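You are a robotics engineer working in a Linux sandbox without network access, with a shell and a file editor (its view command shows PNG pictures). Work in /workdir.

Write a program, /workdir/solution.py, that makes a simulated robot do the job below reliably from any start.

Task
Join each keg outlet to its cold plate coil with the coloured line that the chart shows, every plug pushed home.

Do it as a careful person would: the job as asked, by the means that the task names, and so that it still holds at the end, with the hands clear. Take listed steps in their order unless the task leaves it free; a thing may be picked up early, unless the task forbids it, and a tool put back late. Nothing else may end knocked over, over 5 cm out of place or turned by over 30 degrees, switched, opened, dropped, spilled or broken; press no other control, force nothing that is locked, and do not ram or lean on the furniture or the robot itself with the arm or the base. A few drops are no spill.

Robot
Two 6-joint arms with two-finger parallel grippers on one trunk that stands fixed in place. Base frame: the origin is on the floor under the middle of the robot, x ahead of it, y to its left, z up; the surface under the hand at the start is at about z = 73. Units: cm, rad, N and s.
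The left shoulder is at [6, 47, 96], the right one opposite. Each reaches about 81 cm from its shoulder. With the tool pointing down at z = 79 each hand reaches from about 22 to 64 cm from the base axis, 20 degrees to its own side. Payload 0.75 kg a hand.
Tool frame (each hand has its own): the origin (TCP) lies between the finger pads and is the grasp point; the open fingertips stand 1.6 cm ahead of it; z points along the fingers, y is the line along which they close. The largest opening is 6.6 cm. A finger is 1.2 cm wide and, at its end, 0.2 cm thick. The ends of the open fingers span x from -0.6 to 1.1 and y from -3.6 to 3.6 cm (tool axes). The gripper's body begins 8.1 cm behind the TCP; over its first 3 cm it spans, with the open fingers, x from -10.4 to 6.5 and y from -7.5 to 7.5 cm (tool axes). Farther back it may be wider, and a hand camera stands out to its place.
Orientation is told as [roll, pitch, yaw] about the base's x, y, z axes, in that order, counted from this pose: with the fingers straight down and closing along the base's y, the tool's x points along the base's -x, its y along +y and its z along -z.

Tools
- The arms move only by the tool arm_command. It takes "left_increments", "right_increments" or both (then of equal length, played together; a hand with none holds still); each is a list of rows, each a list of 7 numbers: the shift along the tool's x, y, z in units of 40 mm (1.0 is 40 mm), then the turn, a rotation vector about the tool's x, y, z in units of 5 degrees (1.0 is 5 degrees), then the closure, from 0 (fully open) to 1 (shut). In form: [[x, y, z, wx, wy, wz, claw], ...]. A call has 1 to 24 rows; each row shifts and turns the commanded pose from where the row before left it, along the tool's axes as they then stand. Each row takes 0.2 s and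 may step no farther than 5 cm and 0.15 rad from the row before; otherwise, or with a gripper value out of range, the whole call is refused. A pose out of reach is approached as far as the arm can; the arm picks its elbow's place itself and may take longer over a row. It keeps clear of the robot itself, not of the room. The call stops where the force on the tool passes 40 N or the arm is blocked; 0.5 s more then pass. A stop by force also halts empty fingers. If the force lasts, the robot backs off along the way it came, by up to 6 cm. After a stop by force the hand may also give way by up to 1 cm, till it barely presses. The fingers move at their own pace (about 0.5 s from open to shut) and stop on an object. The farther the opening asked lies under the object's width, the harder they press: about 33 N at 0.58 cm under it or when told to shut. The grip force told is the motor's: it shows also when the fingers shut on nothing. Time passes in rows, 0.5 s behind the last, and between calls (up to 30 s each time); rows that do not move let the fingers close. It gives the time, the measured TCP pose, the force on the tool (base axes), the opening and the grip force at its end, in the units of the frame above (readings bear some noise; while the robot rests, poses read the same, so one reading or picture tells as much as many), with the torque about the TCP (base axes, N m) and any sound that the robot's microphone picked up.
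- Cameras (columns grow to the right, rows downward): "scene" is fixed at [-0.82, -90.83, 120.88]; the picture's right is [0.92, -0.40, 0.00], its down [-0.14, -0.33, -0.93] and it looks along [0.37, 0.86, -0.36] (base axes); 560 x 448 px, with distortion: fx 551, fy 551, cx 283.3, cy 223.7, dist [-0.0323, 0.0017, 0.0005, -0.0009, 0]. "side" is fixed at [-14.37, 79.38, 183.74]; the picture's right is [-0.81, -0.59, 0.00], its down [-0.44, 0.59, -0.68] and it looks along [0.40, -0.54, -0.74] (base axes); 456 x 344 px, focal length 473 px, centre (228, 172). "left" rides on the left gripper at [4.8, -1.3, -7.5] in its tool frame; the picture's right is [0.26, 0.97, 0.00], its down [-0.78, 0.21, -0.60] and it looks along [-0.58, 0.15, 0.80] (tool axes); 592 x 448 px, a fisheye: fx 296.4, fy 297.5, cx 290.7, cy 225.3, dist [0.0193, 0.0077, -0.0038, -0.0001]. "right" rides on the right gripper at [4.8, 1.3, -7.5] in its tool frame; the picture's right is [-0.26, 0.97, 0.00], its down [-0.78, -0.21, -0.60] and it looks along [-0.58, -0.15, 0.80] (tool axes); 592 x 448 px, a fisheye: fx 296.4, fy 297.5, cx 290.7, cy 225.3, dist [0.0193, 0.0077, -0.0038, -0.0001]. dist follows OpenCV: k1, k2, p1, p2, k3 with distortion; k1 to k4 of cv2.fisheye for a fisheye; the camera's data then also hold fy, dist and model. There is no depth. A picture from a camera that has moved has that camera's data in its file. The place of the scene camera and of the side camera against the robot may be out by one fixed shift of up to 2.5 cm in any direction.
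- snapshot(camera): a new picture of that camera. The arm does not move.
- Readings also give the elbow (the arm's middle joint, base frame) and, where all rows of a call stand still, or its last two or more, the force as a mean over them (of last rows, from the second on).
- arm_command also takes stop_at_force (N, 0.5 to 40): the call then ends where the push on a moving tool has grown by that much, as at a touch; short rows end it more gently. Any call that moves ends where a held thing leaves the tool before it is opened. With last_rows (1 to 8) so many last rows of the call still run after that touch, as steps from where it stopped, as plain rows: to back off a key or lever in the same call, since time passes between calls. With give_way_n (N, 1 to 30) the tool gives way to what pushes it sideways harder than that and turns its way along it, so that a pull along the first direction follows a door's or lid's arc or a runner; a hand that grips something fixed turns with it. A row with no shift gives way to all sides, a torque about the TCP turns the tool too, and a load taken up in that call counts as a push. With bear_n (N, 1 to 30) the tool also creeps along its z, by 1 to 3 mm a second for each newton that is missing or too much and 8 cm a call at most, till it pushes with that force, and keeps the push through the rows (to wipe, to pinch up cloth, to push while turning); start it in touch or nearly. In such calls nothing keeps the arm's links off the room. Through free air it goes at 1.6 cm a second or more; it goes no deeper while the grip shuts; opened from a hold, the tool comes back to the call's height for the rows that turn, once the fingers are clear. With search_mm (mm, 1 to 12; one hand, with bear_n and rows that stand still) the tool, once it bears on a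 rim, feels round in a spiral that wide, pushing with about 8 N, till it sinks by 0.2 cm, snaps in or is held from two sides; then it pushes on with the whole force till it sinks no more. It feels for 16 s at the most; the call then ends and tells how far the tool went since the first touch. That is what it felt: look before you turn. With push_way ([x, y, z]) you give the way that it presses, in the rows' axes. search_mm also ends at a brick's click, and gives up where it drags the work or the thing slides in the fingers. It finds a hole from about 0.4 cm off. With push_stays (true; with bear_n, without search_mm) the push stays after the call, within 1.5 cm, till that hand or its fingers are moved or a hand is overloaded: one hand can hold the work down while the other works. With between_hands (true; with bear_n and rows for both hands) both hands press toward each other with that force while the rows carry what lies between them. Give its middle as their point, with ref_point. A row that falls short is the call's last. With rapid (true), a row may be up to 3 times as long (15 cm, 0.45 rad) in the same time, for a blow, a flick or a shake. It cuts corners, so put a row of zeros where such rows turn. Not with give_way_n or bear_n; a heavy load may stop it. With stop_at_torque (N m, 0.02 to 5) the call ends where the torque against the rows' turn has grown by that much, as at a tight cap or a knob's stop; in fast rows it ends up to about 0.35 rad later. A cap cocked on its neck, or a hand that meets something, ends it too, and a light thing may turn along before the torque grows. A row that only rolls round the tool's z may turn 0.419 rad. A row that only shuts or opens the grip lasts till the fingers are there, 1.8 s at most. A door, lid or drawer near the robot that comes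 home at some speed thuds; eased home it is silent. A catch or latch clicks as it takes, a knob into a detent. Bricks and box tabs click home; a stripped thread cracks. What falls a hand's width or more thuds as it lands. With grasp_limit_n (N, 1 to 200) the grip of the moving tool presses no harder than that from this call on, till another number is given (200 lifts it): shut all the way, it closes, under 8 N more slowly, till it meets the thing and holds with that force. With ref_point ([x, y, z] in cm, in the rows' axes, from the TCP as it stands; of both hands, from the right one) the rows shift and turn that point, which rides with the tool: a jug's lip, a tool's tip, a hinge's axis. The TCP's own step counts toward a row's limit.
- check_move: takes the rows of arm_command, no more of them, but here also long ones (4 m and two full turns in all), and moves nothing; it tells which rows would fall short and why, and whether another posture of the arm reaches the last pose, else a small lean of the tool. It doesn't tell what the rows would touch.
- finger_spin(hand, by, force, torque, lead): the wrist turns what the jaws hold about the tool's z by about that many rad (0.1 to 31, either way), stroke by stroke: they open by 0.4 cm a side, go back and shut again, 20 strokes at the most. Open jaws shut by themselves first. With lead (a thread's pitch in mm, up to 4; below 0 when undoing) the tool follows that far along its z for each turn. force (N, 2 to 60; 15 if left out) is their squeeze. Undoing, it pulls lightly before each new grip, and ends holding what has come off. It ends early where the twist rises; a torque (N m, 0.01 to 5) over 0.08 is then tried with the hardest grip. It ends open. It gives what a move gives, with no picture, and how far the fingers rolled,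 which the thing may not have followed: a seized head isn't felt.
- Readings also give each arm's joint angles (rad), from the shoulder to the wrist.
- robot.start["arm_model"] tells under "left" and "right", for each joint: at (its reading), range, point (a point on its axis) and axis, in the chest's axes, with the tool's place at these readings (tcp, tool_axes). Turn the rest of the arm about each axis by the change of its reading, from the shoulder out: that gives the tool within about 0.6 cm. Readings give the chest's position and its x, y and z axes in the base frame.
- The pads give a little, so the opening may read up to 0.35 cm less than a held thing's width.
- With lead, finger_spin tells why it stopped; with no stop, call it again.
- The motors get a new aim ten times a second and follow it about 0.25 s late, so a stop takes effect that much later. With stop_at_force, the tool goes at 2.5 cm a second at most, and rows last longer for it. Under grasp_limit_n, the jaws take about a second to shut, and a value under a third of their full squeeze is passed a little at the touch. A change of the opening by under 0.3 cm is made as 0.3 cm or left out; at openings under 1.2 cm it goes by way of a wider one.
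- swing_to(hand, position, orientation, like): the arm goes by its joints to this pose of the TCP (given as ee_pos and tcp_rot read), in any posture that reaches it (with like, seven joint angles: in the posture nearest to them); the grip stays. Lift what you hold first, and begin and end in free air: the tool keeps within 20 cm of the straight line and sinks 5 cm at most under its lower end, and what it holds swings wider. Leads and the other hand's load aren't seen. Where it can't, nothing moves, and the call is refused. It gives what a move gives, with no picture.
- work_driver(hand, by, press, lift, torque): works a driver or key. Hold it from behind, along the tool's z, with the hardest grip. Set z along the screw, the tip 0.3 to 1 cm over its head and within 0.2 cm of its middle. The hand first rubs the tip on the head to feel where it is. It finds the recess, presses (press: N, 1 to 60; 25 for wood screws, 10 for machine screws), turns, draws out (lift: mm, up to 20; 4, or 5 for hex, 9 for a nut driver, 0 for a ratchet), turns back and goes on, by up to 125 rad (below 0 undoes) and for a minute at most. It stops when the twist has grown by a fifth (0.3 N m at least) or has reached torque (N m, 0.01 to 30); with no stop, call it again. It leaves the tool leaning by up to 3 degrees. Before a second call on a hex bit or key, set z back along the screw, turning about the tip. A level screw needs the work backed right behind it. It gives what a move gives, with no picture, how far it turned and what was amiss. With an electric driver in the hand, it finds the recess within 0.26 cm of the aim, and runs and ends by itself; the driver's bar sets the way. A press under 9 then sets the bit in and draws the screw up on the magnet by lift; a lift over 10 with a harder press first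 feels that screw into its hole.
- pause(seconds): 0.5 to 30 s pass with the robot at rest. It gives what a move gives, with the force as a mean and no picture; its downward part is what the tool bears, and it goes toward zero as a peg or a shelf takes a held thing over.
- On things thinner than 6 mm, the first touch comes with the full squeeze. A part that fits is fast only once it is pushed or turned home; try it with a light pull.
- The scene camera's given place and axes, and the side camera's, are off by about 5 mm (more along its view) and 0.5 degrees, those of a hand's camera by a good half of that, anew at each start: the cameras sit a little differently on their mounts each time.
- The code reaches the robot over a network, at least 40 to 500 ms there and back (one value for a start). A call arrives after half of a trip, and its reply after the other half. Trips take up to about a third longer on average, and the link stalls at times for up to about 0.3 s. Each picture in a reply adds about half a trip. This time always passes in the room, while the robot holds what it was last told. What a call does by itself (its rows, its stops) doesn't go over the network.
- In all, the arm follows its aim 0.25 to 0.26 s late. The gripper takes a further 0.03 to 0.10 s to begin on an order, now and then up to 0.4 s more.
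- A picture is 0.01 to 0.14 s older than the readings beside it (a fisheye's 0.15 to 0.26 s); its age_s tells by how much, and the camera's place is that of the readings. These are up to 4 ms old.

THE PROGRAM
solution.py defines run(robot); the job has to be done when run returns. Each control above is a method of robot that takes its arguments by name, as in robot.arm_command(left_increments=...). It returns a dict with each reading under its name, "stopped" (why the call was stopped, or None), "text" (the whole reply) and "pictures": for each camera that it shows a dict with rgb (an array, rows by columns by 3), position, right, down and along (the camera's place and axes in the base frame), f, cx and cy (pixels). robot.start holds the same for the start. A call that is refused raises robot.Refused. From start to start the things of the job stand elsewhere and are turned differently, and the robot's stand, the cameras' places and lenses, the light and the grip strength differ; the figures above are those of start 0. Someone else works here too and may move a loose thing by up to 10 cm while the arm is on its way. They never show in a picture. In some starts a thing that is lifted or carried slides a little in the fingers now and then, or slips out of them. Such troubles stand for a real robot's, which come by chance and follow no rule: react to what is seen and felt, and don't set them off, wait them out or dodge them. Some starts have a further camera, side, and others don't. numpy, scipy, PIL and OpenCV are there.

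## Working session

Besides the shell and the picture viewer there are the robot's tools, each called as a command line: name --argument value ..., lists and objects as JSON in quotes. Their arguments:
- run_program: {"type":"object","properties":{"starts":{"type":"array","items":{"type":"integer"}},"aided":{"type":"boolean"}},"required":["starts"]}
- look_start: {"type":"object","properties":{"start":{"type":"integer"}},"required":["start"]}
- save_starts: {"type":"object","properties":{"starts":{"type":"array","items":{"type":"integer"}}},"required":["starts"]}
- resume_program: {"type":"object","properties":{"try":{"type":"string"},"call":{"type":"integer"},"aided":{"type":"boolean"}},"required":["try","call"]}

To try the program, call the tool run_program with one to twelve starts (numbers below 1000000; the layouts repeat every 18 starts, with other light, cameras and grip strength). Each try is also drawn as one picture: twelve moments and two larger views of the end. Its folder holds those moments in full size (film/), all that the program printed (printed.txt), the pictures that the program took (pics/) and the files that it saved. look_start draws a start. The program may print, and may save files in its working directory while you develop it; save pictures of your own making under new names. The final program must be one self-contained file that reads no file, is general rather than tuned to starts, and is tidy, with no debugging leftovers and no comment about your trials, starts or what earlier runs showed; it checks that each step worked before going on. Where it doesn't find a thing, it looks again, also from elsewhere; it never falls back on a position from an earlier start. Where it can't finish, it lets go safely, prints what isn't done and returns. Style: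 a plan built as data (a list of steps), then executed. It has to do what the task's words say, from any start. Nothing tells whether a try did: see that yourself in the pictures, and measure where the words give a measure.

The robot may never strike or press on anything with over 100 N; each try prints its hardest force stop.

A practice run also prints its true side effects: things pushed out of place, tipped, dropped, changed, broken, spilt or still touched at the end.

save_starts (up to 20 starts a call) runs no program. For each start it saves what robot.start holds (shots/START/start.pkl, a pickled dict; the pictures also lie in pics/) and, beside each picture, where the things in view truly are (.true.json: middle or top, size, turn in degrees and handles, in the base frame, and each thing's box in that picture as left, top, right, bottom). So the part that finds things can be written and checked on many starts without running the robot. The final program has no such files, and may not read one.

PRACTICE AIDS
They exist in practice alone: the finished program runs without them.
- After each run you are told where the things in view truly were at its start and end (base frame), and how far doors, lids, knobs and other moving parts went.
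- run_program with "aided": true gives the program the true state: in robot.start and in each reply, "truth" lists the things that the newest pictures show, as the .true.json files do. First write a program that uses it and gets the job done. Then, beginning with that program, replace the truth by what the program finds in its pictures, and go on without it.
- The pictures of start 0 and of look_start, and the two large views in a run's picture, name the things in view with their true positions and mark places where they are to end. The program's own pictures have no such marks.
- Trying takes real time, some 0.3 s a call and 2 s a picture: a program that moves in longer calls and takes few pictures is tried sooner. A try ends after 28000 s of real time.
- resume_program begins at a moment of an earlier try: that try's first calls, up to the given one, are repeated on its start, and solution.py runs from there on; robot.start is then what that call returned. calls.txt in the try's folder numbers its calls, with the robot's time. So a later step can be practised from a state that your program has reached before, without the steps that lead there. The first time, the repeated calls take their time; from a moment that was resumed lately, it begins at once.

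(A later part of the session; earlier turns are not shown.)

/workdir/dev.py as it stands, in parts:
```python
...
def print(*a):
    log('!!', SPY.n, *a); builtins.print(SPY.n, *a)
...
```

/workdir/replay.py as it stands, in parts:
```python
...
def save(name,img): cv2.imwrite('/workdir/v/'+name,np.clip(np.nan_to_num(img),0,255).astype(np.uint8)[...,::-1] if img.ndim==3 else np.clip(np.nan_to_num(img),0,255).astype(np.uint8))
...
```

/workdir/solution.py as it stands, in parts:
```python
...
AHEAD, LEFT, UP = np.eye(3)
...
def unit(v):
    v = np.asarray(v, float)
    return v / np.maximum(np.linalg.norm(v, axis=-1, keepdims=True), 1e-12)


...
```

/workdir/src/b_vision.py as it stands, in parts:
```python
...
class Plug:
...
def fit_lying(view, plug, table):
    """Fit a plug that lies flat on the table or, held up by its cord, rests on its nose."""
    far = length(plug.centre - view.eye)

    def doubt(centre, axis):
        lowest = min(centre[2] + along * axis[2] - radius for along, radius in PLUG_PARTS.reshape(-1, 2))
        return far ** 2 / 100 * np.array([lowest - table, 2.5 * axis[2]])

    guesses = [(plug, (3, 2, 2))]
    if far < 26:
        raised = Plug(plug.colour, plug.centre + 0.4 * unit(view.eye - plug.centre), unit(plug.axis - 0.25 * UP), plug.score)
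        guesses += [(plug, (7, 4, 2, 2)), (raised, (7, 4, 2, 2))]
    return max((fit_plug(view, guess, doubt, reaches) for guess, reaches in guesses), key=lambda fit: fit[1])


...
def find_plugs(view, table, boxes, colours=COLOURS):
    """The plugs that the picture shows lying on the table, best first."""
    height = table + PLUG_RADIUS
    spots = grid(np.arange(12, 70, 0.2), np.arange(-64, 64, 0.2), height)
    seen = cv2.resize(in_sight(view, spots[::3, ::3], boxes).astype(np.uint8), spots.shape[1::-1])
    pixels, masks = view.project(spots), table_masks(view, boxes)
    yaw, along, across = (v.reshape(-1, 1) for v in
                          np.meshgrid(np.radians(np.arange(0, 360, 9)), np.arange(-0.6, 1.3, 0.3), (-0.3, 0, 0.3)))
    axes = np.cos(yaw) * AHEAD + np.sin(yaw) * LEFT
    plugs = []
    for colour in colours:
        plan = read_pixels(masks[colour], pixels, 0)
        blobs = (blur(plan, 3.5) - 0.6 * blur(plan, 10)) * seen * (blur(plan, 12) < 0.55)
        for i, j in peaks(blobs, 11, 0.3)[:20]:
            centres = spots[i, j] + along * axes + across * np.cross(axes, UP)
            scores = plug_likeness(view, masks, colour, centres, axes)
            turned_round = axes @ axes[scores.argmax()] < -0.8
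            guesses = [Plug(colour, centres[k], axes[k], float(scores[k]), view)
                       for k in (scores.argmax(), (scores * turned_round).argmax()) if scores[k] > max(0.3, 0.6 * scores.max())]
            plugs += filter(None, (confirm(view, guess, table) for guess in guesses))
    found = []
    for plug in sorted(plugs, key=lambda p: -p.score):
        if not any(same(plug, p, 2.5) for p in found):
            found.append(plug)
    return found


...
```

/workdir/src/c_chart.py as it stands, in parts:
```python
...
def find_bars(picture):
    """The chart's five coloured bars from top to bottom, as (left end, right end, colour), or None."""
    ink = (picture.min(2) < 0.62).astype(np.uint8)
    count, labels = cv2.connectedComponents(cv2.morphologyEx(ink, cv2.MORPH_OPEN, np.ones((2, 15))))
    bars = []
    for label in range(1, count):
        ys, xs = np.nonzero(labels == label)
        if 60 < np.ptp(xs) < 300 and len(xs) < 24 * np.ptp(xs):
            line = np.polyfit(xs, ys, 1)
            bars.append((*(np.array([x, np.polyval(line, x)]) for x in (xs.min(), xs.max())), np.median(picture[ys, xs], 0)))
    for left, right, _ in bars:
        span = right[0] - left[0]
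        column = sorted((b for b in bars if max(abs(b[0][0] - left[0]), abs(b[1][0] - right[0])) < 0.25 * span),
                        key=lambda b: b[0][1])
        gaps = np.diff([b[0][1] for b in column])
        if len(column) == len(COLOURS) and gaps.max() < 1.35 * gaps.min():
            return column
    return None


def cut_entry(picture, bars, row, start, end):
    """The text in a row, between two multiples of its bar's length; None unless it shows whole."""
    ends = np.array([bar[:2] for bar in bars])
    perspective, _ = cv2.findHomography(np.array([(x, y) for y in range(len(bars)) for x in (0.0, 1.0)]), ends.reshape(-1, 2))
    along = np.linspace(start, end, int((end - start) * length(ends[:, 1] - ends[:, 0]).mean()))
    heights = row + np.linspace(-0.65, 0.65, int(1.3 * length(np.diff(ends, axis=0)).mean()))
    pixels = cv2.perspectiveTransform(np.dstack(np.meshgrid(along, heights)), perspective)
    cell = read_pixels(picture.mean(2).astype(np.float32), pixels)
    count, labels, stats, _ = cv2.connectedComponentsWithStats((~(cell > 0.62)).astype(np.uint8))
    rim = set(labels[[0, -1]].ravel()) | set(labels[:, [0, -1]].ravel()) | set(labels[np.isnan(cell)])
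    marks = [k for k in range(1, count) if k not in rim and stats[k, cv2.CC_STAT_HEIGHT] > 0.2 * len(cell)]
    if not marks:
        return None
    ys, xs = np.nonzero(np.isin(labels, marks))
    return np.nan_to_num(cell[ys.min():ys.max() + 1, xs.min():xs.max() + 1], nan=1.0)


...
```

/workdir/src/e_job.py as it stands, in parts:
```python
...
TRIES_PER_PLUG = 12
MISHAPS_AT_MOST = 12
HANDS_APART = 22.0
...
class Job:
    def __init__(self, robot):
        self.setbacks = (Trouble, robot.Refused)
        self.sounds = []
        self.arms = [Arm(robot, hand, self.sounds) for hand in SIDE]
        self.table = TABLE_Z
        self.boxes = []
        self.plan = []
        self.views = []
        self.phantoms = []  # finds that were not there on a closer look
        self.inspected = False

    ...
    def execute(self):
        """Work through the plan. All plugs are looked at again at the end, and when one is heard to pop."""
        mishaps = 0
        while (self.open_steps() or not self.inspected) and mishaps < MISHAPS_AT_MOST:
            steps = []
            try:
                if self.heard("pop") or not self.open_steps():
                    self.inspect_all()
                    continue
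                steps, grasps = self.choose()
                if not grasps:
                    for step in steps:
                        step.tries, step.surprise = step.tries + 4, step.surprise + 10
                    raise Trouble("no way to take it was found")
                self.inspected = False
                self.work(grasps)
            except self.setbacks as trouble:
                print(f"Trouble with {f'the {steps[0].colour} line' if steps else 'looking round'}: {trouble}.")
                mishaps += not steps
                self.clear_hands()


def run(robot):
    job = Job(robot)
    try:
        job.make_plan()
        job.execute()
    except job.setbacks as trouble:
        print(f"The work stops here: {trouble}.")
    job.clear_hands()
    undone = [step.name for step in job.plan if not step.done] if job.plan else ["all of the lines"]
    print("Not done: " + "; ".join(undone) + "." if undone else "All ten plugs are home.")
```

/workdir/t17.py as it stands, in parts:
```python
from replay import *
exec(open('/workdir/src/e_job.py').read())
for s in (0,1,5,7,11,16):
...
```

```bash
cd /workdir
python - <<'E'
p='/workdir/src/e_job.py'; s=open(p).read()
def rep(a,b):
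    global s
    assert s.count(a)==1,a
    s=s.replace(a,b)
rep('MISHAPS_AT_MOST = 12','MISHAPS_AT_MOST = 30')
rep('                mishaps += not steps\n','                mishaps += 1\n')
rep('''        self.setbacks = (Trouble, robot.Refused)
''','''        self.setbacks = (Trouble, robot.Refused, ValueError, cv2.error)  # the last two come from fits that fail
''')
rep('''    except job.setbacks as trouble:
        print(f"The work stops here: {trouble}.")
''','''    except Exception as trouble:  # whatever went wrong, the hands have to let go safely
        print(f"The work stops here: {trouble}.")
''')
open(p,'w').write(s)
p='/workdir/src/b_vision.py'; s=open(p).read()
rep('''        raised = Plug(plug.colour, plug.centre + 0.4 * unit(view.eye - plug.centre), unit(plug.axis - 0.25 * UP), plug.score)
''','''        raised = replace(plug, centre=plug.centre + 0.4 * unit(view.eye - plug.centre), axis=unit(plug.axis - 0.25 * UP))
''')
rep('''            guesses = [Plug(colour, centres[k], axes[k], float(scores[k]), view)
                       for k in (scores.argmax(), (scores * turned_round).argmax()) if scores[k] > max(0.3, 0.6 * scores.max())]
''','''            picks = [k for k in (scores.argmax(), (scores * turned_round).argmax()) if scores[k] > 0.6 * scores.max()]
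            guesses = [Plug(colour, centres[k], axes[k], float(scores[k]), view) for k in picks if scores[k] > 0.3]
''')
open(p,'w').write(s)
p='/workdir/src/c_chart.py'; s=open(p).read()
rep('''            bars.append((*(np.array([x, np.polyval(line, x)]) for x in (xs.min(), xs.max())), np.median(picture[ys, xs], 0)))
''','''            left, right = (np.array([x, np.polyval(line, x)]) for x in (xs.min(), xs.max()))
            bars.append((left, right, np.median(picture[ys, xs], 0)))
''')
rep('''    perspective, _ = cv2.findHomography(np.array([(x, y) for y in range(len(bars)) for x in (0.0, 1.0)]), ends.reshape(-1, 2))
''','''    corners = np.array([(x, y) for y in range(len(bars)) for x in (0.0, 1.0)])
    perspective, _ = cv2.findHomography(corners, ends.reshape(-1, 2))
''')
open(p,'w').write(s)
E
./build.sh final; diff <(cat src_023/[a-e]_*.py) solution.py | head -120; cp solution.py final_024.py
```

```text
1702 solution.py
4,5c4,7
< becomes a list of steps, one for each plug. A step takes the plug from the table, lines
< it up with its socket by sight and pushes it straight in until it snaps home.
---
> becomes a list of steps, one for each plug, which is then worked through line by line:
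> each hand takes one end from the table, lines it up with its socket by sight and pushes
> it straight in until it snaps home. A plug that lies badly is first laid in a better
> place. Every seat is measured in a close picture, after the push and again at the end.
611c613
<         raised = Plug(plug.colour, plug.centre + 0.4 * unit(view.eye - plug.centre), unit(plug.axis - 0.25 * UP), plug.score)
---
>         raised = replace(plug, centre=plug.centre + 0.4 * unit(view.eye - plug.centre), axis=unit(plug.axis - 0.25 * UP))
666,667c668,669
<             guesses = [Plug(colour, centres[k], axes[k], float(scores[k]), view)
<                        for k in (scores.argmax(), (scores * turned_round).argmax()) if scores[k] > max(0.3, 0.6 * scores.max())]
---
>             picks = [k for k in (scores.argmax(), (scores * turned_round).argmax()) if scores[k] > 0.6 * scores.max()]
>             guesses = [Plug(colour, centres[k], axes[k], float(scores[k]), view) for k in picks if scores[k] > 0.3]
698c700,701
<         return [4 * (centre - view.tool.p) @ across, 40 * axis @ across, *(0.5 * (centre - plug.centre)), *(2 * (axis - plug.axis))]
---
>         return np.r_[4 * (centre - view.tool.p) @ across, 40 * axis @ across,
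>                      0.5 * (centre - plug.centre), 2 * (axis - plug.axis)]
822c825,826
<             bars.append((*(np.array([x, np.polyval(line, x)]) for x in (xs.min(), xs.max())), np.median(picture[ys, xs], 0)))
---
>             left, right = (np.array([x, np.polyval(line, x)]) for x in (xs.min(), xs.max()))
>             bars.append((left, right, np.median(picture[ys, xs], 0)))
836c840,841
<     perspective, _ = cv2.findHomography(np.array([(x, y) for y in range(len(bars)) for x in (0.0, 1.0)]), ends.reshape(-1, 2))
---
>     corners = np.array([(x, y) for y in range(len(bars)) for x in (0.0, 1.0)])
>     perspective, _ = cv2.findHomography(corners, ends.reshape(-1, 2))
839c844,845
<     cell = read_pixels(picture.mean(2).astype(np.float32), cv2.perspectiveTransform(np.dstack(np.meshgrid(along, heights)), perspective))
---
>     pixels = cv2.perspectiveTransform(np.dstack(np.meshgrid(along, heights)), perspective)
>     cell = read_pixels(picture.mean(2).astype(np.float32), pixels)
1012c1018
< MISHAPS_AT_MOST = 12
---
> MISHAPS_AT_MOST = 30
1055c1061
<         self.setbacks = (Trouble, robot.Refused)
---
>         self.setbacks = (Trouble, robot.Refused, ValueError, cv2.error)  # the last two come from fits that fail
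1128c1134,1135
<                 upright += [view, self.look_from(arm, self.facing(arm, box)), self.look_from(arm, self.outlook(arm, OTHER_BOX_VIEW))]
---
>                 poses = self.facing(arm, box), self.outlook(arm, OTHER_BOX_VIEW)
>                 upright += [view] + [self.look_from(arm, pose) for pose in poses]
1248c1255,1256
<                 options.append(Grasp(hold.cost + crowded + awkward, step, arm, pose, approach, opening, hold.plug, on_cord, direct))
---
>                 cost = hold.cost + crowded + awkward
>                 options.append(Grasp(cost, step, arm, pose, approach, opening, hold.plug, on_cord, direct))
1357c1365,1367
<         """Close the fingers on a grasp; gives its plug in the tool's frame. A cord may arch, so it is sought higher up too."""
---
>         """Close the fingers on a grasp; gives its plug in the tool's frame.
> 
>         A cord may arch, so it is sought higher up too."""
1422,1423c1432,1433
<                 cost = 2 * max(0.0, 4 - free) + abs(swing) / 50 + max(0.0, 14 - y * side) / 4 + (near if plug.score else hauled_in)
<                 options.append((cost, goal, holding(spot, attitude(yaw, LEAN))))
---
>                 cost = 2 * max(0.0, 4 - free) + abs(swing) / 50 + max(0.0, 14 - y * side) / 4
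>                 options.append((cost + (near if plug.score else hauled_in), goal, holding(spot, attitude(yaw, LEAN))))
1510c1520
<         if self.heard("snap") and not arm.stopped:
---
>         if self.heard("snap"):
1679c1689
<                 mishaps += not steps
---
>                 mishaps += 1
1688c1698
<     except job.setbacks as trouble:
---
>     except Exception as trouble:  # whatever went wrong, the hands have to let go safely
```

run_program --starts '[100,101,102,103,104,105,106,107,108,109,110,111]'

```text
start 100: the program ran to its end; ended at 993 s after 522 calls; force stops 0; side effects: none; picture: runs/024_start100/film.png
truly, at the start (base frame, cm): green beer line middle [38.5, -15.3, 73.4]; green line plug middle [35.6, 15.0, 73.8], turned 5.0 degrees; green line plug middle [42.2, -45.5, 73.8], turned -177.0 degrees; orange beer line middle [24.4, -2.2, 73.4]; orange line plug middle [24.7, 28.2, 73.8], turned 179.0 degrees; orange line plug middle [24.1, -32.6, 73.8], turned 0.0 degrees; black beer line middle [39.3, 4.9, 73.4]; black line plug middle [36.0, 35.2, 73.8], turned 9.0 degrees; black line plug middle [41.8, -25.4, 73.8], turned 17.0 degrees; yellow beer line middle [31.4, -14.3, 73.4]; yellow line plug middle [27.8, 15.9, 73.8], turned -174.0 degrees; yellow line plug middle [34.9, -44.5, 73.8], turned 7.0 degrees; blue beer line middle [47.8, -13.4, 73.4]; blue line plug middle [49.7, 17.0, 73.8], turned 177.0 degrees; blue line plug middle [45.9, -43.7, 73.8], turned 176.0 degrees
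truly, at the end (base frame, cm): green beer line middle [38.7, 2.1, 75.2]; green line plug middle [52.4, 19.5, 77.5], turned -81.0 degrees; green line plug middle [52.4, -14.5, 77.5], turned 100.0 degrees; orange beer line middle [37.4, 2.3, 75.3]; orange line plug middle [52.4, 14.5, 77.5], turned 85.0 degrees; orange line plug middle [52.4, -9.5, 77.5], turned 89.0 degrees; black beer line middle [38.8, -7.8, 75.1]; black line plug middle [52.4, 9.5, 77.5], turned 95.0 degrees; black line plug middle [52.4, -24.5, 77.5], turned -88.0 degrees; yellow beer line middle [37.4, -8.1, 75.3]; yellow line plug middle [52.4, 4.5, 77.5], turned -88.0 degrees; yellow line plug middle [52.4, -19.5, 77.5], turned -91.0 degrees; blue beer line middle [38.1, -14.6, 75.3]; blue line plug middle [52.4, -0.5, 77.5], turned -90.0 degrees; blue line plug middle [52.4, -29.5, 77.5], turned 89.0 degrees
All ten plugs are home.

start 101: the program ran to its end; ended at 1164 s after 601 calls; force stops 0; side effects: none; picture: runs/024_start101/film.png
truly, at the start (base frame, cm): green beer line middle [30.5, 8.9, 73.5]; green line plug middle [29.8, 39.1, 73.8], turned 5.0 degrees; green line plug middle [33.1, -21.1, 73.8], turned -169.0 degrees; orange beer line middle [27.1, -7.9, 73.4]; orange line plug middle [26.2, 22.6, 73.8], turned -179.0 degrees; orange line plug middle [27.9, -38.2, 73.8], turned 2.0 degrees; black beer line middle [46.0, -8.3, 73.4]; black line plug middle [47.4, 22.0, 73.8], turned -3.0 degrees; black line plug middle [44.7, -38.7, 73.8], turned 177.0 degrees; yellow beer line middle [29.6, 3.0, 73.5]; yellow line plug middle [28.7, 33.5, 73.8], turned 179.0 degrees; yellow line plug middle [31.2, -27.3, 73.8], turned 2.0 degrees;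 blue beer line middle [42.9, 3.8, 73.5]; blue line plug middle [38.2, 33.9, 73.8], turned 8.0 degrees; blue line plug middle [50.2, -25.6, 73.8], turned -113.0 degrees
truly, at the end (base frame, cm): green beer line middle [39.2, 5.5, 75.3]; green line plug middle [52.4, 24.5, 77.5], turned 89.0 degrees; green line plug middle [52.4, -9.5, 77.5], turned 88.0 degrees; orange beer line middle [37.3, 7.0, 75.4]; orange line plug middle [52.4, 19.5, 77.5], turned -88.0 degrees; orange line plug middle [52.4, -4.5, 77.5], turned -91.0 degrees; black beer line middle [40.6, -4.3, 75.2]; black line plug middle [52.4, 14.5, 77.5], turned -89.0 degrees; black line plug middle [52.4, -19.5, 77.5], turned -93.0 degrees; yellow beer line middle [38.0, 0.8, 75.3]; yellow line plug middle [52.4, 9.5, 77.5], turned 87.0 degrees; yellow line plug middle [52.4, -14.5, 77.5], turned 90.0 degrees; blue beer line middle [42.1, -10.4, 79.7]; blue line plug middle [52.4, 4.5, 77.5], turned 21.0 degrees; blue line plug middle [52.4, -24.5, 77.5], turned 84.0 degrees
Trouble with the green line: there is no room for the fingers.
All ten plugs are home.

start 102: the program ran to its end; ended at 1370 s after 740 calls; force stops 0; side effects: none; picture: runs/024_start102/film.png
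truly, at the start (base frame, cm): green beer line middle [46.7, 3.1, 73.4]; green line plug middle [46.9, 33.5, 73.8], turned 0.0 degrees; green line plug middle [46.5, -27.3, 73.8], turned 178.0 degrees; orange beer line middle [29.6, -10.8, 73.4]; orange line plug middle [34.2, 19.2, 73.8], turned 161.0 degrees; orange line plug middle [29.0, -41.1, 73.8], turned 180.0 degrees; black beer line middle [49.6, -10.7, 73.4]; black line plug middle [48.3, 19.7, 73.8], turned 8.0 degrees; black line plug middle [51.1, -41.0, 73.8], turned -180.0 degrees; yellow beer line middle [27.9, -0.7, 73.6]; yellow line plug middle [24.8, 29.5, 73.8], turned -168.0 degrees; yellow line plug middle [33.0, -30.6, 73.9], turned 0.0 degrees; blue beer line middle [42.1, -8.2, 73.4]; blue line plug middle [37.8, 21.9, 73.8], turned -172.0 degrees; blue line plug middle [46.5, -38.3, 73.8], turned -172.0 degrees
truly, at the end (base frame, cm): green beer line middle [38.7, 3.2, 75.4]; green line plug middle [52.4, 19.5, 77.5], turned -90.0 degrees; green line plug middle [52.4, -14.5, 77.5], turned -90.0 degrees; orange beer line middle [37.4, 1.7, 75.3]; orange line plug middle [52.4, 14.5, 77.5], turned 81.0 degrees; orange line plug middle [52.4, -9.5, 77.5], turned 92.0 degrees; black beer line middle [38.8, -8.1, 75.1]; black line plug middle [52.4, 9.5, 77.5], turned -79.0 degrees; black line plug middle [52.4, -24.5, 77.5], turned -95.0 degrees; yellow beer line middle [37.6, -5.5, 75.8]; yellow line plug middle [52.4, 4.5, 77.5], turned -91.0 degrees; yellow line plug middle [52.4, -19.5, 77.5], turned -90.0 degrees; blue beer line middle [38.4, -14.4, 75.5]; blue line plug middle [52.4, -0.5, 77.5], turned -89.0 degrees; blue line plug middle [52.4, -29.5, 77.5], turned 92.0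 degrees
Trouble with the green line: there is no room for the fingers.
Trouble with the green line: there is no room for the fingers.
Trouble with the green line: something lies under the fingers.
Trouble with the yellow line: there is no room for the fingers.
Trouble with the yellow line: it slipped from the fingers.
All ten plugs are home.

start 103: the program ran to its end; ended at 1322 s after 663 calls; force stops 0; side effects: none; picture: runs/024_start103/film.png
truly, at the start (base frame, cm): green beer line middle [40.0, -16.3, 73.6]; green line plug middle [23.3, 6.9, 73.8], turned 33.0 degrees; green line plug middle [45.8, -45.4, 73.8], turned -177.0 degrees; orange beer line middle [29.8, 4.6, 73.4]; orange line plug middle [33.5, 34.8, 73.8], turned 173.0 degrees; orange line plug middle [26.1, -25.5, 73.8], turned -6.0 degrees; black beer line middle [49.7, -13.2, 73.4]; black line plug middle [48.2, 17.0, 73.8], turned -173.0 degrees; black line plug middle [52.7, -43.1, 73.8], turned -167.0 degrees; yellow beer line middle [34.6, 8.0, 73.4]; yellow line plug middle [38.9, 38.1, 73.8], turned 171.0 degrees; yellow line plug middle [30.2, -22.0, 73.8], turned -6.0 degrees; blue beer line middle [41.1, 2.9, 73.4]; blue line plug middle [44.3, 33.1, 73.8], turned -4.0 degrees; blue line plug middle [37.1, -27.2, 73.8], turned 174.0 degrees
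truly, at the end (base frame, cm): green beer line middle [39.3, 0.2, 75.8]; green line plug middle [52.4, 19.5, 77.5], turned 91.0 degrees; green line plug middle [52.4, -14.5, 77.5], turned 90.0 degrees; orange beer line middle [37.3, 2.2, 75.6]; orange line plug middle [52.4, 14.5, 77.5], turned 86.0 degrees; orange line plug middle [52.4, -9.5, 77.5], turned 82.0 degrees; black beer line middle [38.9, -7.1, 75.2]; black line plug middle [52.4, 9.5, 77.5], turned 91.0 degrees; black line plug middle [52.4, -24.5, 77.5], turned 89.0 degrees; yellow beer line middle [37.3, -7.7, 75.4]; yellow line plug middle [52.4, 4.5, 77.5], turned -91.0 degrees; yellow line plug middle [52.4, -19.5, 77.5], turned -91.0 degrees; blue beer line middle [39.0, -11.8, 75.3]; blue line plug middle [52.4, -0.5, 77.5], turned -86.0 degrees; blue line plug middle [52.4, -29.5, 77.5], turned 91.0 degrees
All ten plugs are home.

start 104: the program ran to its end; ended at 859 s after 471 calls; force stops 0; side effects: none; picture: runs/024_start104/film.png
truly, at the start (base frame, cm): green beer line middle [34.2, 6.1, 73.4]; green line plug middle [34.7, 36.5, 73.8], turned 14.0 degrees; green line plug middle [32.6, -24.2, 73.8], turned 177.0 degrees; orange beer line middle [29.3, -16.9, 73.4]; orange line plug middle [25.6, 13.3, 73.8], turned -173.0 degrees; orange line plug middle [33.0, -47.0, 73.8], turned 7.0 degrees; black beer line middle [46.7, 4.0, 73.4]; black line plug middle [45.7, 34.4, 73.8], turned 2.0 degrees; black line plug middle [47.7, -26.3, 73.8], turned -178.0 degrees; yellow beer line middle [31.1, 5.1, 73.5]; yellow line plug middle [28.1, 35.2, 73.8], turned 176.0 degrees; yellow line plug middle [37.4, -24.6, 73.8], turned 11.0 degrees; blue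 beer line middle [39.4, 2.4, 73.4]; blue line plug middle [38.3, 32.8, 73.8], turned -178.0 degrees; blue line plug middle [40.6, -28.0, 73.8], turned -178.0 degrees; line chart middle [75.2, 20.4, 86.3], turned -80.0 degrees
truly, at the end (base frame, cm): green beer line middle [38.7, 2.2, 75.4]; green line plug middle [52.4, 19.5, 77.5], turned 96.0 degrees; green line plug middle [52.4, -14.5, 77.5], turned -91.0 degrees; orange beer line middle [37.3, 2.1, 75.3]; orange line plug middle [52.4, 14.5, 77.5], turned -88.0 degrees; orange line plug middle [52.4, -9.5, 77.5], turned 93.0 degrees; black beer line middle [38.8, -7.9, 75.0]; black line plug middle [52.4, 9.5, 77.5], turned -86.0 degrees; black line plug middle [52.4, -24.5, 77.5], turned 90.0 degrees; yellow beer line middle [37.4, -7.8, 75.2]; yellow line plug middle [52.4, 4.5, 77.5], turned -89.0 degrees; yellow line plug middle [52.4, -19.5, 77.5], turned -91.0 degrees; blue beer line middle [38.0, -14.7, 75.1]; blue line plug middle [52.4, -0.5, 77.5], turned -89.0 degrees; blue line plug middle [52.4, -29.5, 77.5], turned -97.0 degrees
All ten plugs are home.

start 105: the program ran to its end; ended at 911 s after 494 calls; force stops 0; side effects: none; picture: runs/024_start105/film.png
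truly, at the start (base frame, cm): green beer line middle [42.2, -7.4, 73.5]; green line plug middle [45.3, 22.9, 73.9], turned -89.0 degrees; green line plug middle [41.6, -37.7, 73.8], turned -180.0 degrees; orange beer line middle [24.6, 3.5, 73.4]; orange line plug middle [24.1, 33.9, 73.8], turned -179.0 degrees; orange line plug middle [25.1, -26.9, 73.8], turned 1.0 degrees; black beer line middle [46.8, -0.6, 73.4]; black line plug middle [41.7, 29.4, 73.8], turned 9.0 degrees; black line plug middle [52.3, -30.5, 73.8], turned -175.0 degrees; yellow beer line middle [31.4, 2.1, 73.4]; yellow line plug middle [32.1, 32.5, 73.8], turned 179.0 degrees; yellow line plug middle [30.8, -28.3, 73.8], turned -1.0 degrees; blue beer line middle [50.8, 11.2, 73.5]; blue line plug middle [46.6, 41.1, 73.9], turned -58.0 degrees; blue line plug middle [48.6, -18.8, 73.9], turned -138.0 degrees; line chart middle [74.1, 36.3, 86.3], turned -80.0 degrees
truly, at the end (base frame, cm): green beer line middle [38.6, 12.0, 75.3]; green line plug middle [52.4, 29.5, 77.5], turned -90.0 degrees; green line plug middle [52.4, -4.5, 77.5], turned -90.0 degrees; orange beer line middle [37.4, 11.5, 75.5]; orange line plug middle [52.4, 24.5, 77.5], turned 73.0 degrees; orange line plug middle [52.4, 0.5, 77.5], turned -90.0 degrees; black beer line middle [39.2, 1.1, 75.4]; black line plug middle [52.4, 19.5, 77.5], turned 88.0 degrees; black line plug middle [52.4, -14.5, 77.5], turned 90.0 degrees; yellow beer line middle [37.4, 2.6, 75.2]; yellow line plug middle [52.4, 14.5, 77.5], turned -89.0 degrees; yellow line plug middle [52.4, -9.5, 77.5], turned 95.0 degrees; blue beer line middle [39.3, -2.4, 75.5]; blue line plug middle [52.4, 9.5, 77.5], turned -89.0 degrees; blue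 line plug middle [52.4, -19.5, 77.5], turned -87.0 degrees
All ten plugs are home.

start 106: the program ran to its end; ended at 1016 s after 591 calls; force stops 0; side effects: none; picture: runs/024_start106/film.png
truly, at the start (base frame, cm): green beer line middle [40.6, 4.1, 73.4]; green line plug middle [45.4, 33.7, 73.8], turned 179.0 degrees; green line plug middle [36.0, -25.6, 73.8], turned -180.0 degrees; orange beer line middle [33.3, -15.7, 73.5]; orange line plug middle [25.8, 13.7, 73.8], turned 14.0 degrees; orange line plug middle [38.4, -45.7, 73.8], turned -172.0 degrees; black beer line middle [39.6, -4.8, 73.6]; black line plug middle [34.9, 25.2, 73.8], turned 5.0 degrees; black line plug middle [45.6, -34.6, 73.8], turned -170.0 degrees; yellow beer line middle [29.7, -0.4, 73.4]; yellow line plug middle [26.0, 29.2, 73.8], turned -162.0 degrees; yellow line plug middle [31.7, -30.4, 73.8], turned -169.0 degrees; blue beer line middle [46.9, -12.0, 73.4]; blue line plug middle [46.2, 18.4, 73.8], turned 5.0 degrees; blue line plug middle [47.7, -42.4, 73.8], turned -179.0 degrees
truly, at the end (base frame, cm): green beer line middle [38.6, 2.3, 75.5]; green line plug middle [52.4, 19.5, 77.5], turned -86.0 degrees; green line plug middle [52.4, -14.5, 77.5], turned -93.0 degrees; orange beer line middle [37.5, 1.5, 75.0]; orange line plug middle [52.4, 14.5, 77.5], turned -89.0 degrees; orange line plug middle [52.4, -9.5, 77.5], turned -93.0 degrees; black beer line middle [38.7, -8.2, 75.2]; black line plug middle [52.4, 9.5, 77.5], turned 88.0 degrees; black line plug middle [52.4, -24.5, 77.5], turned 94.0 degrees; yellow beer line middle [37.3, -8.4, 75.5]; yellow line plug middle [52.4, 4.5, 77.5], turned 73.0 degrees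; yellow line plug middle [52.4, -19.5, 77.5], turned 97.0 degrees; blue beer line middle [38.5, -14.3, 75.1]; blue line plug middle [52.4, -0.5, 77.5], turned -88.0 degrees; blue line plug middle [52.4, -29.5, 77.5], turned 89.0 degrees
All ten plugs are home.

start 107: the program ran to its end; ended at 1276 s after 608 calls; force stops 0; side effects: none; picture: runs/024_start107/film.png
truly, at the start (base frame, cm): green beer line middle [44.0, -13.8, 73.4]; green line plug middle [47.8, 16.4, 73.8], turned -7.0 degrees; green line plug middle [40.2, -44.0, 73.8], turned 173.0 degrees; orange beer line middle [26.5, -10.9, 73.5]; orange line plug middle [25.4, 19.2, 73.8], turned 10.0 degrees; orange line plug middle [26.7, -41.1, 73.8], turned -173.0 degrees; black beer line middle [50.5, 0.3, 73.4]; black line plug middle [51.0, 30.7, 73.8], turned -1.0 degrees; black line plug middle [50.0, -30.1, 73.8], turned 179.0 degrees; yellow beer line middle [28.1, 4.2, 73.5]; yellow line plug middle [26.2, 34.5, 73.8], turned 8.0 degrees; yellow line plug middle [30.3, -25.9, 73.8], turned -169.0 degrees; blue beer line middle [34.8, 4.9, 73.4]; blue line plug middle [33.1, 35.3, 73.8], turned -176.0 degrees; blue line plug middle [36.5, -25.4, 73.8], turned -177.0 degrees
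truly, at the end (base frame, cm): green beer line middle [38.7, 2.0, 75.2]; green line plug middle [52.4, 19.5, 77.5], turned 89.0 degrees; green line plug middle [52.4, -14.5, 77.5], turned 97.0 degrees; orange beer line middle [38.4, -1.0, 76.3]; orange line plug middle [52.4, 14.5, 77.5], turned 87.0 degrees; orange line plug middle [52.4, -9.5, 77.5], turned 94.0 degrees; black beer line middle [38.8, -7.8, 74.9]; black line plug middle [52.4, 9.5, 77.5], turned -89.0 degrees; black line plug middle [52.4, -24.5, 77.5], turned -91.0 degrees; yellow beer line middle [39.7, -2.2, 75.9]; yellow line plug middle [52.4, 4.5, 77.5], turned -90.0 degrees; yellow line plug middle [52.4, -19.5, 77.5], turned -91.0 degrees; blue beer line middle [37.9, -15.2, 75.2]; blue line plug middle [52.4, -0.5, 77.5], turned -89.0 degrees; blue line plug middle [52.4, -29.5, 77.5], turned -92.0 degrees
All ten plugs are home.

start 108: the program ran to its end; ended at 1297 s after 596 calls; force stops 0; side effects: none; picture: runs/024_start108/film.png
truly, at the start (base frame, cm): green beer line middle [34.9, -8.5, 73.4]; green line plug middle [40.8, 21.1, 73.8], turned -23.0 degrees; green line plug middle [34.3, -38.8, 73.8], turned 180.0 degrees; orange beer line middle [30.6, 2.2, 73.5]; orange line plug middle [34.3, 32.3, 73.8], turned 178.0 degrees; orange line plug middle [22.9, -27.1, 73.8], turned -21.0 degrees; black beer line middle [48.7, 3.4, 73.4]; black line plug middle [54.9, 33.1, 73.8], turned 173.0 degrees; black line plug middle [44.2, -26.5, 73.8], turned 174.0 degrees; yellow beer line middle [29.8, -6.3, 73.4]; yellow line plug middle [29.8, 24.0, 73.9], turned -158.0 degrees; yellow line plug middle [31.9, -36.5, 73.9], turned -27.0 degrees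; blue beer line middle [51.0, -13.6, 73.5]; blue line plug middle [45.0, 15.5, 73.8], turned -143.0 degrees; blue line plug middle [51.2, -43.9, 73.8], turned -1.0 degrees
truly, at the end (base frame, cm): green beer line middle [38.7, 2.0, 75.3]; green line plug middle [52.4, 19.5, 77.5], turned -86.0 degrees; green line plug middle [52.4, -14.5, 77.5], turned -94.0 degrees; orange beer line middle [37.4, 1.7, 75.3]; orange line plug middle [52.4, 14.5, 77.5], turned -87.0 degrees; orange line plug middle [52.4, -9.5, 77.5], turned -91.0 degrees; black beer line middle [38.9, -7.1, 75.4]; black line plug middle [52.4, 9.5, 77.5], turned 51.0 degrees; black line plug middle [52.4, -24.5, 77.5], turned -95.0 degrees; yellow beer line middle [37.3, -6.9, 75.7]; yellow line plug middle [52.4, 4.5, 77.5], turned 93.0 degrees; yellow line plug middle [52.4, -19.5, 77.5], turned 86.0 degrees; blue beer line middle [38.0, -14.8, 75.2]; blue line plug middle [52.4, -0.5, 77.5], turned -91.0 degrees; blue line plug middle [52.4, -29.5, 77.5], turned 84.0 degrees
Trouble with the blue line: there is no room for the fingers.
All ten plugs are home.

start 109: the program ran to its end; ended at 1320 s after 628 calls; force stops 0; side effects: none; picture: runs/024_start109/film.png
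truly, at the start (base frame, cm): green beer line middle [33.6, 7.1, 73.4]; green line plug middle [32.7, 37.5, 73.8], turned 2.0 degrees; green line plug middle [34.4, -23.3, 73.8], turned -179.0 degrees; orange beer line middle [26.2, 3.8, 73.4]; orange line plug middle [26.3, 34.2, 73.8], turned 180.0 degrees; orange line plug middle [26.1, -26.6, 73.8], turned 0.0 degrees; black beer line middle [51.4, -14.8, 73.4]; black line plug middle [49.7, 15.5, 73.8], turned 3.0 degrees; black line plug middle [53.2, -45.2, 73.8], turned -177.0 degrees; yellow beer line middle [29.3, -8.3, 73.4]; yellow line plug middle [30.5, 22.1, 73.8], turned -178.0 degrees; yellow line plug middle [26.8, -38.5, 73.8], turned -3.0 degrees; blue beer line middle [42.5, -5.2, 73.4]; blue line plug middle [37.1, 24.7, 73.8], turned -169.0 degrees; blue line plug middle [48.0, -35.1, 73.8], turned -170.0 degrees
truly, at the end (base frame, cm): green beer line middle [38.6, 2.1, 75.3]; green line plug middle [52.4, 19.5, 77.5], turned -89.0 degrees; green line plug middle [52.4, -14.5, 77.5], turned -90.0 degrees; orange beer line middle [37.3, 2.4, 75.5]; orange line plug middle [52.4, 14.5, 77.5], turned 91.0 degrees; orange line plug middle [52.4, -9.5, 77.5], turned 93.0 degrees; black beer line middle [38.7, -7.9, 75.1]; black line plug middle [52.4, 9.5, 77.5], turned -89.0 degrees; black line plug middle [52.4, -24.5, 77.5], turned -89.0 degrees; yellow beer line middle [37.3, -8.0, 75.4]; yellow line plug middle [52.4, 4.5, 77.5], turned -86.0 degrees; yellow line plug middle [52.4, -19.5, 77.5], turned 94.0 degrees; blue beer line middle [38.0, -15.5, 75.2]; blue line plug middle [52.4, -0.5, 77.5], turned -83.0 degrees; blue line plug middle [52.4, -29.5, 77.5], turned 91.0 degrees
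All ten plugs are home.

start 110: the program ran to its end; ended at 1157 s after 586 calls; force stops 0; side effects: none; picture: runs/024_start110/film.png
truly, at the start (base frame, cm): green beer line middle [46.6, -20.6, 73.4]; green line plug middle [50.1, 9.4, 73.8], turned 0.0 degrees; green line plug middle [41.7, -50.5, 73.8], turned 174.0 degrees; orange beer line middle [25.4, -6.5, 73.4]; orange line plug middle [26.2, 24.0, 73.8], turned 178.0 degrees; orange line plug middle [24.7, -36.8, 73.8], turned -1.0 degrees; black beer line middle [45.6, -17.9, 73.7]; black line plug middle [43.8, 12.4, 73.8], turned -178.0 degrees; black line plug middle [49.4, -48.1, 73.9], turned 5.0 degrees; yellow beer line middle [30.1, -4.6, 73.4]; yellow line plug middle [30.8, 25.8, 73.8], turned 178.0 degrees; yellow line plug middle [29.4, -35.0, 73.8], turned -1.0 degrees; blue beer line middle [36.7, -13.0, 73.4]; blue line plug middle [37.6, 17.4, 73.8], turned 179.0 degrees; blue line plug middle [35.9, -43.3, 73.8], turned 178.0 degrees
truly, at the end (base frame, cm): green beer line middle [39.4, -4.3, 75.1]; green line plug middle [52.4, 14.5, 77.5], turned -86.0 degrees; green line plug middle [52.4, -19.5, 77.5], turned 91.0 degrees; orange beer line middle [37.4, -3.4, 75.2]; orange line plug middle [52.4, 9.5, 77.5], turned 83.0 degrees; orange line plug middle [52.4, -14.5, 77.5], turned -92.0 degrees; black beer line middle [41.1, -12.6, 75.4]; black line plug middle [52.4, 4.6, 77.5], turned 89.0 degrees; black line plug middle [52.4, -29.5, 77.5], turned 87.0 degrees; yellow beer line middle [37.3, -12.8, 75.2]; yellow line plug middle [52.4, -0.5, 77.5], turned -90.0 degrees; yellow line plug middle [52.4, -24.5, 77.5], turned 95.0 degrees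; blue beer line middle [38.6, -22.6, 75.4]; blue line plug middle [52.4, -5.5, 77.5], turned -92.0 degrees; blue line plug middle [52.4, -34.5, 77.5], turned 92.0 degrees
Trouble with the orange line: it slipped from the fingers.
All ten plugs are home.

start 111: the program ran to its end; ended at 2846 s after 1166 calls; force stops 0; side effects: none; picture: runs/024_start111/film.png
truly, at the start (base frame, cm): green beer line middle [34.6, -8.4, 73.5]; green line plug middle [35.7, 21.8, 73.8], turned -1.0 degrees; green line plug middle [33.6, -38.7, 73.8], turned 179.0 degrees; orange beer line middle [26.4, -3.8, 73.4]; orange line plug middle [26.8, 26.6, 73.8], turned 179.0 degrees; orange line plug middle [26.0, -34.2, 73.8], turned 0.0 degrees; black beer line middle [35.0, 4.8, 73.7]; black line plug middle [33.0, 35.1, 73.8], turned -178.0 degrees; black line plug middle [39.0, -25.2, 73.8], turned 12.0 degrees; yellow beer line middle [30.8, -8.8, 73.4]; yellow line plug middle [31.3, 21.6, 73.8], turned 179.0 degrees; yellow line plug middle [30.3, -39.2, 73.8], turned -1.0 degrees; blue beer line middle [42.5, -7.8, 73.4]; blue line plug middle [46.1, 22.4, 73.8], turned 173.0 degrees; blue line plug middle [38.9, -38.0, 73.8], turned 173.0 degrees
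truly, at the end (base frame, cm): green beer line middle [39.1, 1.7, 75.3]; green line plug middle [52.4, 19.5, 77.5], turned -88.0 degrees; green line plug middle [52.4, -14.5, 77.5], turned 121.0 degrees; orange beer line middle [37.4, 2.2, 75.5]; orange line plug middle [52.4, 14.5, 77.5], turned 88.0 degrees; orange line plug middle [52.4, -9.5, 77.5], turned 94.0 degrees; black beer line middle [39.8, 6.3, 75.1]; black line plug middle [52.4, 9.5, 77.5], turned -91.0 degrees; black line plug middle [29.7, -15.8, 73.8], turned -25.0 degrees; yellow beer line middle [37.3, -7.7, 75.7]; yellow line plug middle [52.4, 4.5, 77.5], turned -89.0 degrees; yellow line plug middle [52.4, -19.5, 77.5], turned 89.0 degrees; blue beer line middle [38.3, -14.7, 75.3]; blue line plug middle [52.4, -0.5, 77.5], turned -90.0 degrees; blue line plug middle [52.4, -29.5, 77.5], turned -91.0 degrees
Trouble with the black line: the plug is not where it was seen.
Trouble with the black line: there is no room for the fingers.
Trouble with the black line: there is no room for the fingers.
Trouble with the black line: there is no room for the fingers.
Trouble with the black line: there is no room for the fingers.
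Trouble with the black line: there is no room for the fingers.
Trouble with the black line: there is no room for the fingers.
Trouble with the black line: there is no room for the fingers.
Trouble with the black line: there is no room for the fingers.
Trouble with the black line: there is no room for the fingers.
Trouble with the black line: there is no room for the fingers.
Trouble with the black line: there is no room for the fingers.
Not done: the black line's plug for its coil.
```

View /workdir/runs/024_start111/film.png

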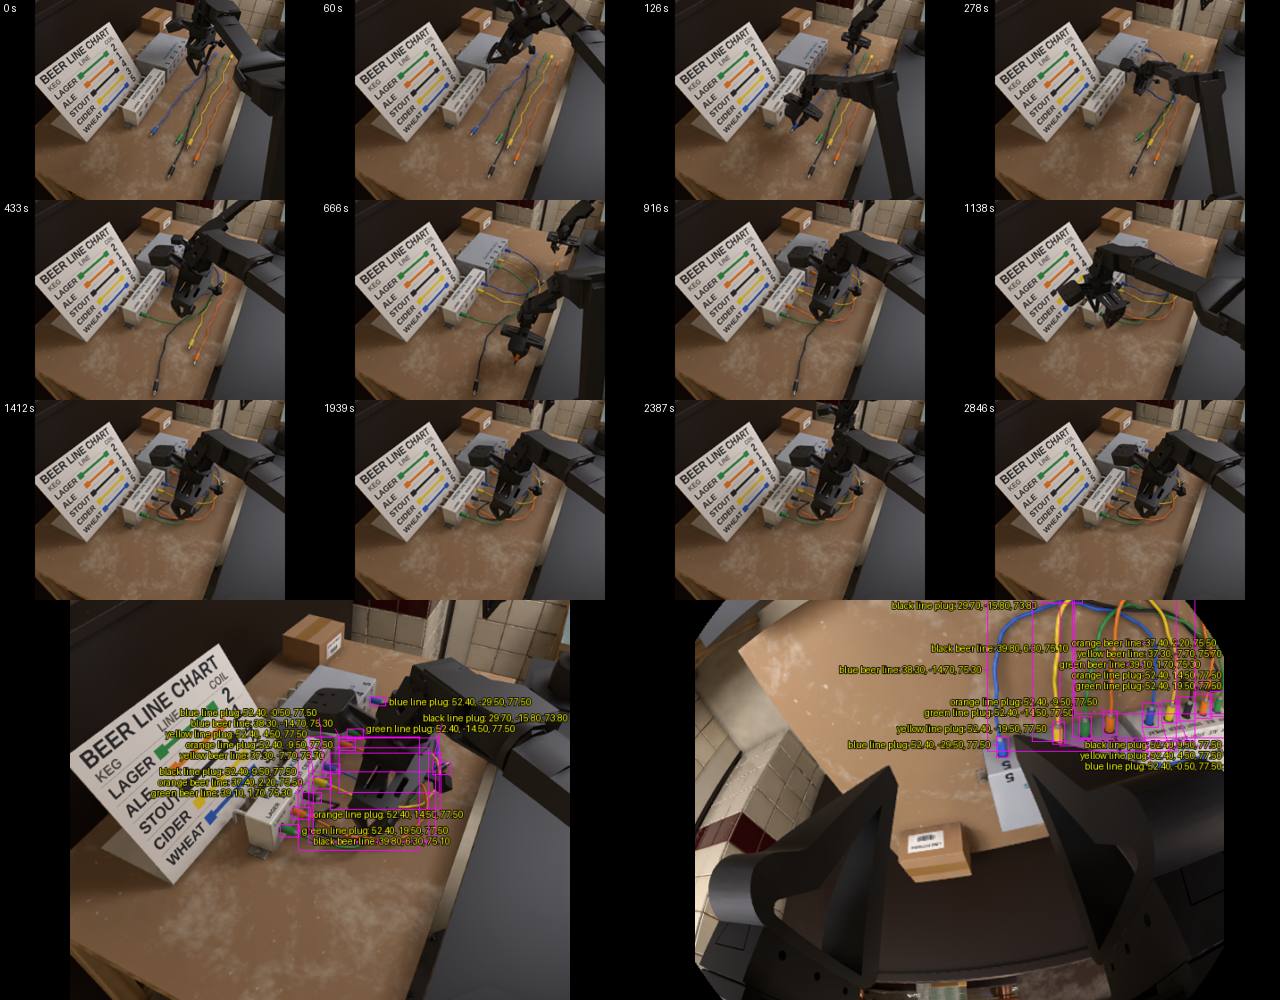

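```bash
cd /workdir/runs/024_start111; ls; ls pics | wc -l; ls pics | grep png | tr '\n' ' ' | cut -c1-3500; head -5 calls.txt | cut -c1-300
```

```text
calls.txt
film
film.png
pics
printed.txt
solution.py
616
000_left.png 000_right.png 000_scene.png 000_side.png 005_left.png 008_left.png 010_left.png 013_left.png 015_left.png 018_left.png 020_right.png 023_right.png 025_right.png 028_right.png 030_right.png 033_right.png 036_left.png 040_left.png 042_left.png 045_right.png 047_right.png 053_left.png 062_right.png 070_left.png 071_right.png 089_left.png 092_left.png 094_right.png 096_right.png 1009_left.png 1011_left.png 1013_right.png 1015_right.png 1019_left.png 101_right.png 1022_right.png 1025_left.png 1028_right.png 1031_left.png 1034_right.png 1037_left.png 1041_right.png 1044_left.png 1047_right.png 104_right.png 1050_left.png 1053_right.png 1056_right.png 1059_left.png 1061_left.png 1063_right.png 1065_right.png 1069_left.png 1072_right.png 1075_left.png 1079_right.png 1082_left.png 1085_right.png 1088_left.png 1091_right.png 1094_left.png 1097_right.png 1100_left.png 1103_right.png 1106_right.png 1109_left.png 1111_left.png 1113_right.png 1115_right.png 1120_left.png 1123_right.png 1126_left.png 1129_right.png 112_left.png 1132_left.png 1135_right.png 1138_left.png 1141_right.png 1144_left.png 1147_right.png 1150_left.png 1153_right.png 1158_right.png 1163_left.png 1165_left.png 1167_right.png 1169_right.png 1173_left.png 1176_right.png 1179_left.png 1182_right.png 1185_left.png 1188_right.png 1191_left.png 1194_right.png 1197_left.png 1200_right.png 1203_left.png 1206_right.png 120_right.png 1210_right.png 1213_left.png 1215_left.png 1217_left.png 1219_left.png 121_left.png 1221_left.png 1224_right.png 1226_right.png 1228_right.png 1230_right.png 1232_right.png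 1234_right.png 1236_right.png 126_right.png 128_right.png 152_right.png 156_left.png 158_left.png 179_left.png 182_left.png 185_left.png 187_right.png 189_right.png 194_left.png 201_right.png 209_left.png 210_right.png 214_left.png 216_left.png 237_left.png 240_right.png 243_right.png 266_right.png 269_left.png 271_left.png 274_right.png 276_right.png 280_left.png 288_right.png 295_left.png 296_right.png 300_left.png 302_left.png 324_left.png 327_right.png 329_right.png 352_right.png 356_left.png 358_left.png 360_right.png 362_right.png 368_left.png 377_right.png 385_left.png 386_right.png 389_left.png 391_left.png 414_left.png 418_right.png 420_right.png 443_right.png 446_left.png 448_left.png 450_right.png 452_right.png 456_right.png 458_right.png 462_left.png 464_left.png 466_right.png 468_right.png 472_left.png 475_right.png 479_left.png 482_right.png 485_left.png 488_right.png 491_left.png 495_right.png 498_left.png 501_right.png 504_left.png 507_right.png 511_left.png 518_left.png 522_left.png 524_left.png 547_left.png 550_left.png 552_left.png 554_right.png 556_right.png 561_left.png 564_right.png 567_left.png 570_right.png 573_left.png 576_right.png 580_left.png 583_right.png 586_left.png 589_right.png 592_left.png 595_right.png 599_right.png 602_left.png 604_left.png 606_right.png 608_right.png 612_left.png 615_right.png 618_left.png 621_right.png 625_left.png 628_right.png 631_left.png 634_right.png 637_left.png 640_right.png 644_left.png 647_right.png 650_right.png 653_left.png 655_left.png 657_right.png 659_right.png 663_left.png 666_right.png 670_left.png 673_right.png 676_left.png 679_right.png 682_left.png 685_right.png 688_left.png 691_right.png 695_left.png 698_right.png 701_right.png 704_left.png 706_left.png 708_right.png 710_right.png 714_left.png 717_right.png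 720_left.png 724_right.png 727_left.png 730_right.png 733_left.png 736_right.png 739_left.png 74
1 2.7 s arm_command
2 5.1 s arm_command
3 7.9 s arm_command
4 8.2 s snapshot
5 10.7 s arm_command
```

```bash
cd /workdir/runs/024_start111/pics; python - <<'E'
from PIL import Image, ImageDraw
names=['028_right','030_right','274_right','276_right','452_right','456_right','458_right','466_right','468_right','554_right','599_right','650_right']
W,H=592,448
im=Image.new('RGB',(W*3,H*4))
for k,n in enumerate(names):
    p=Image.open(n+'.png').convert('RGB'); ImageDraw.Draw(p).text((5,5),n,fill=(255,255,0)); im.paste(p,((k%3)*W,(k//3)*H))
im.save('/workdir/v/a.png')
E
```

```text
(no output)
```

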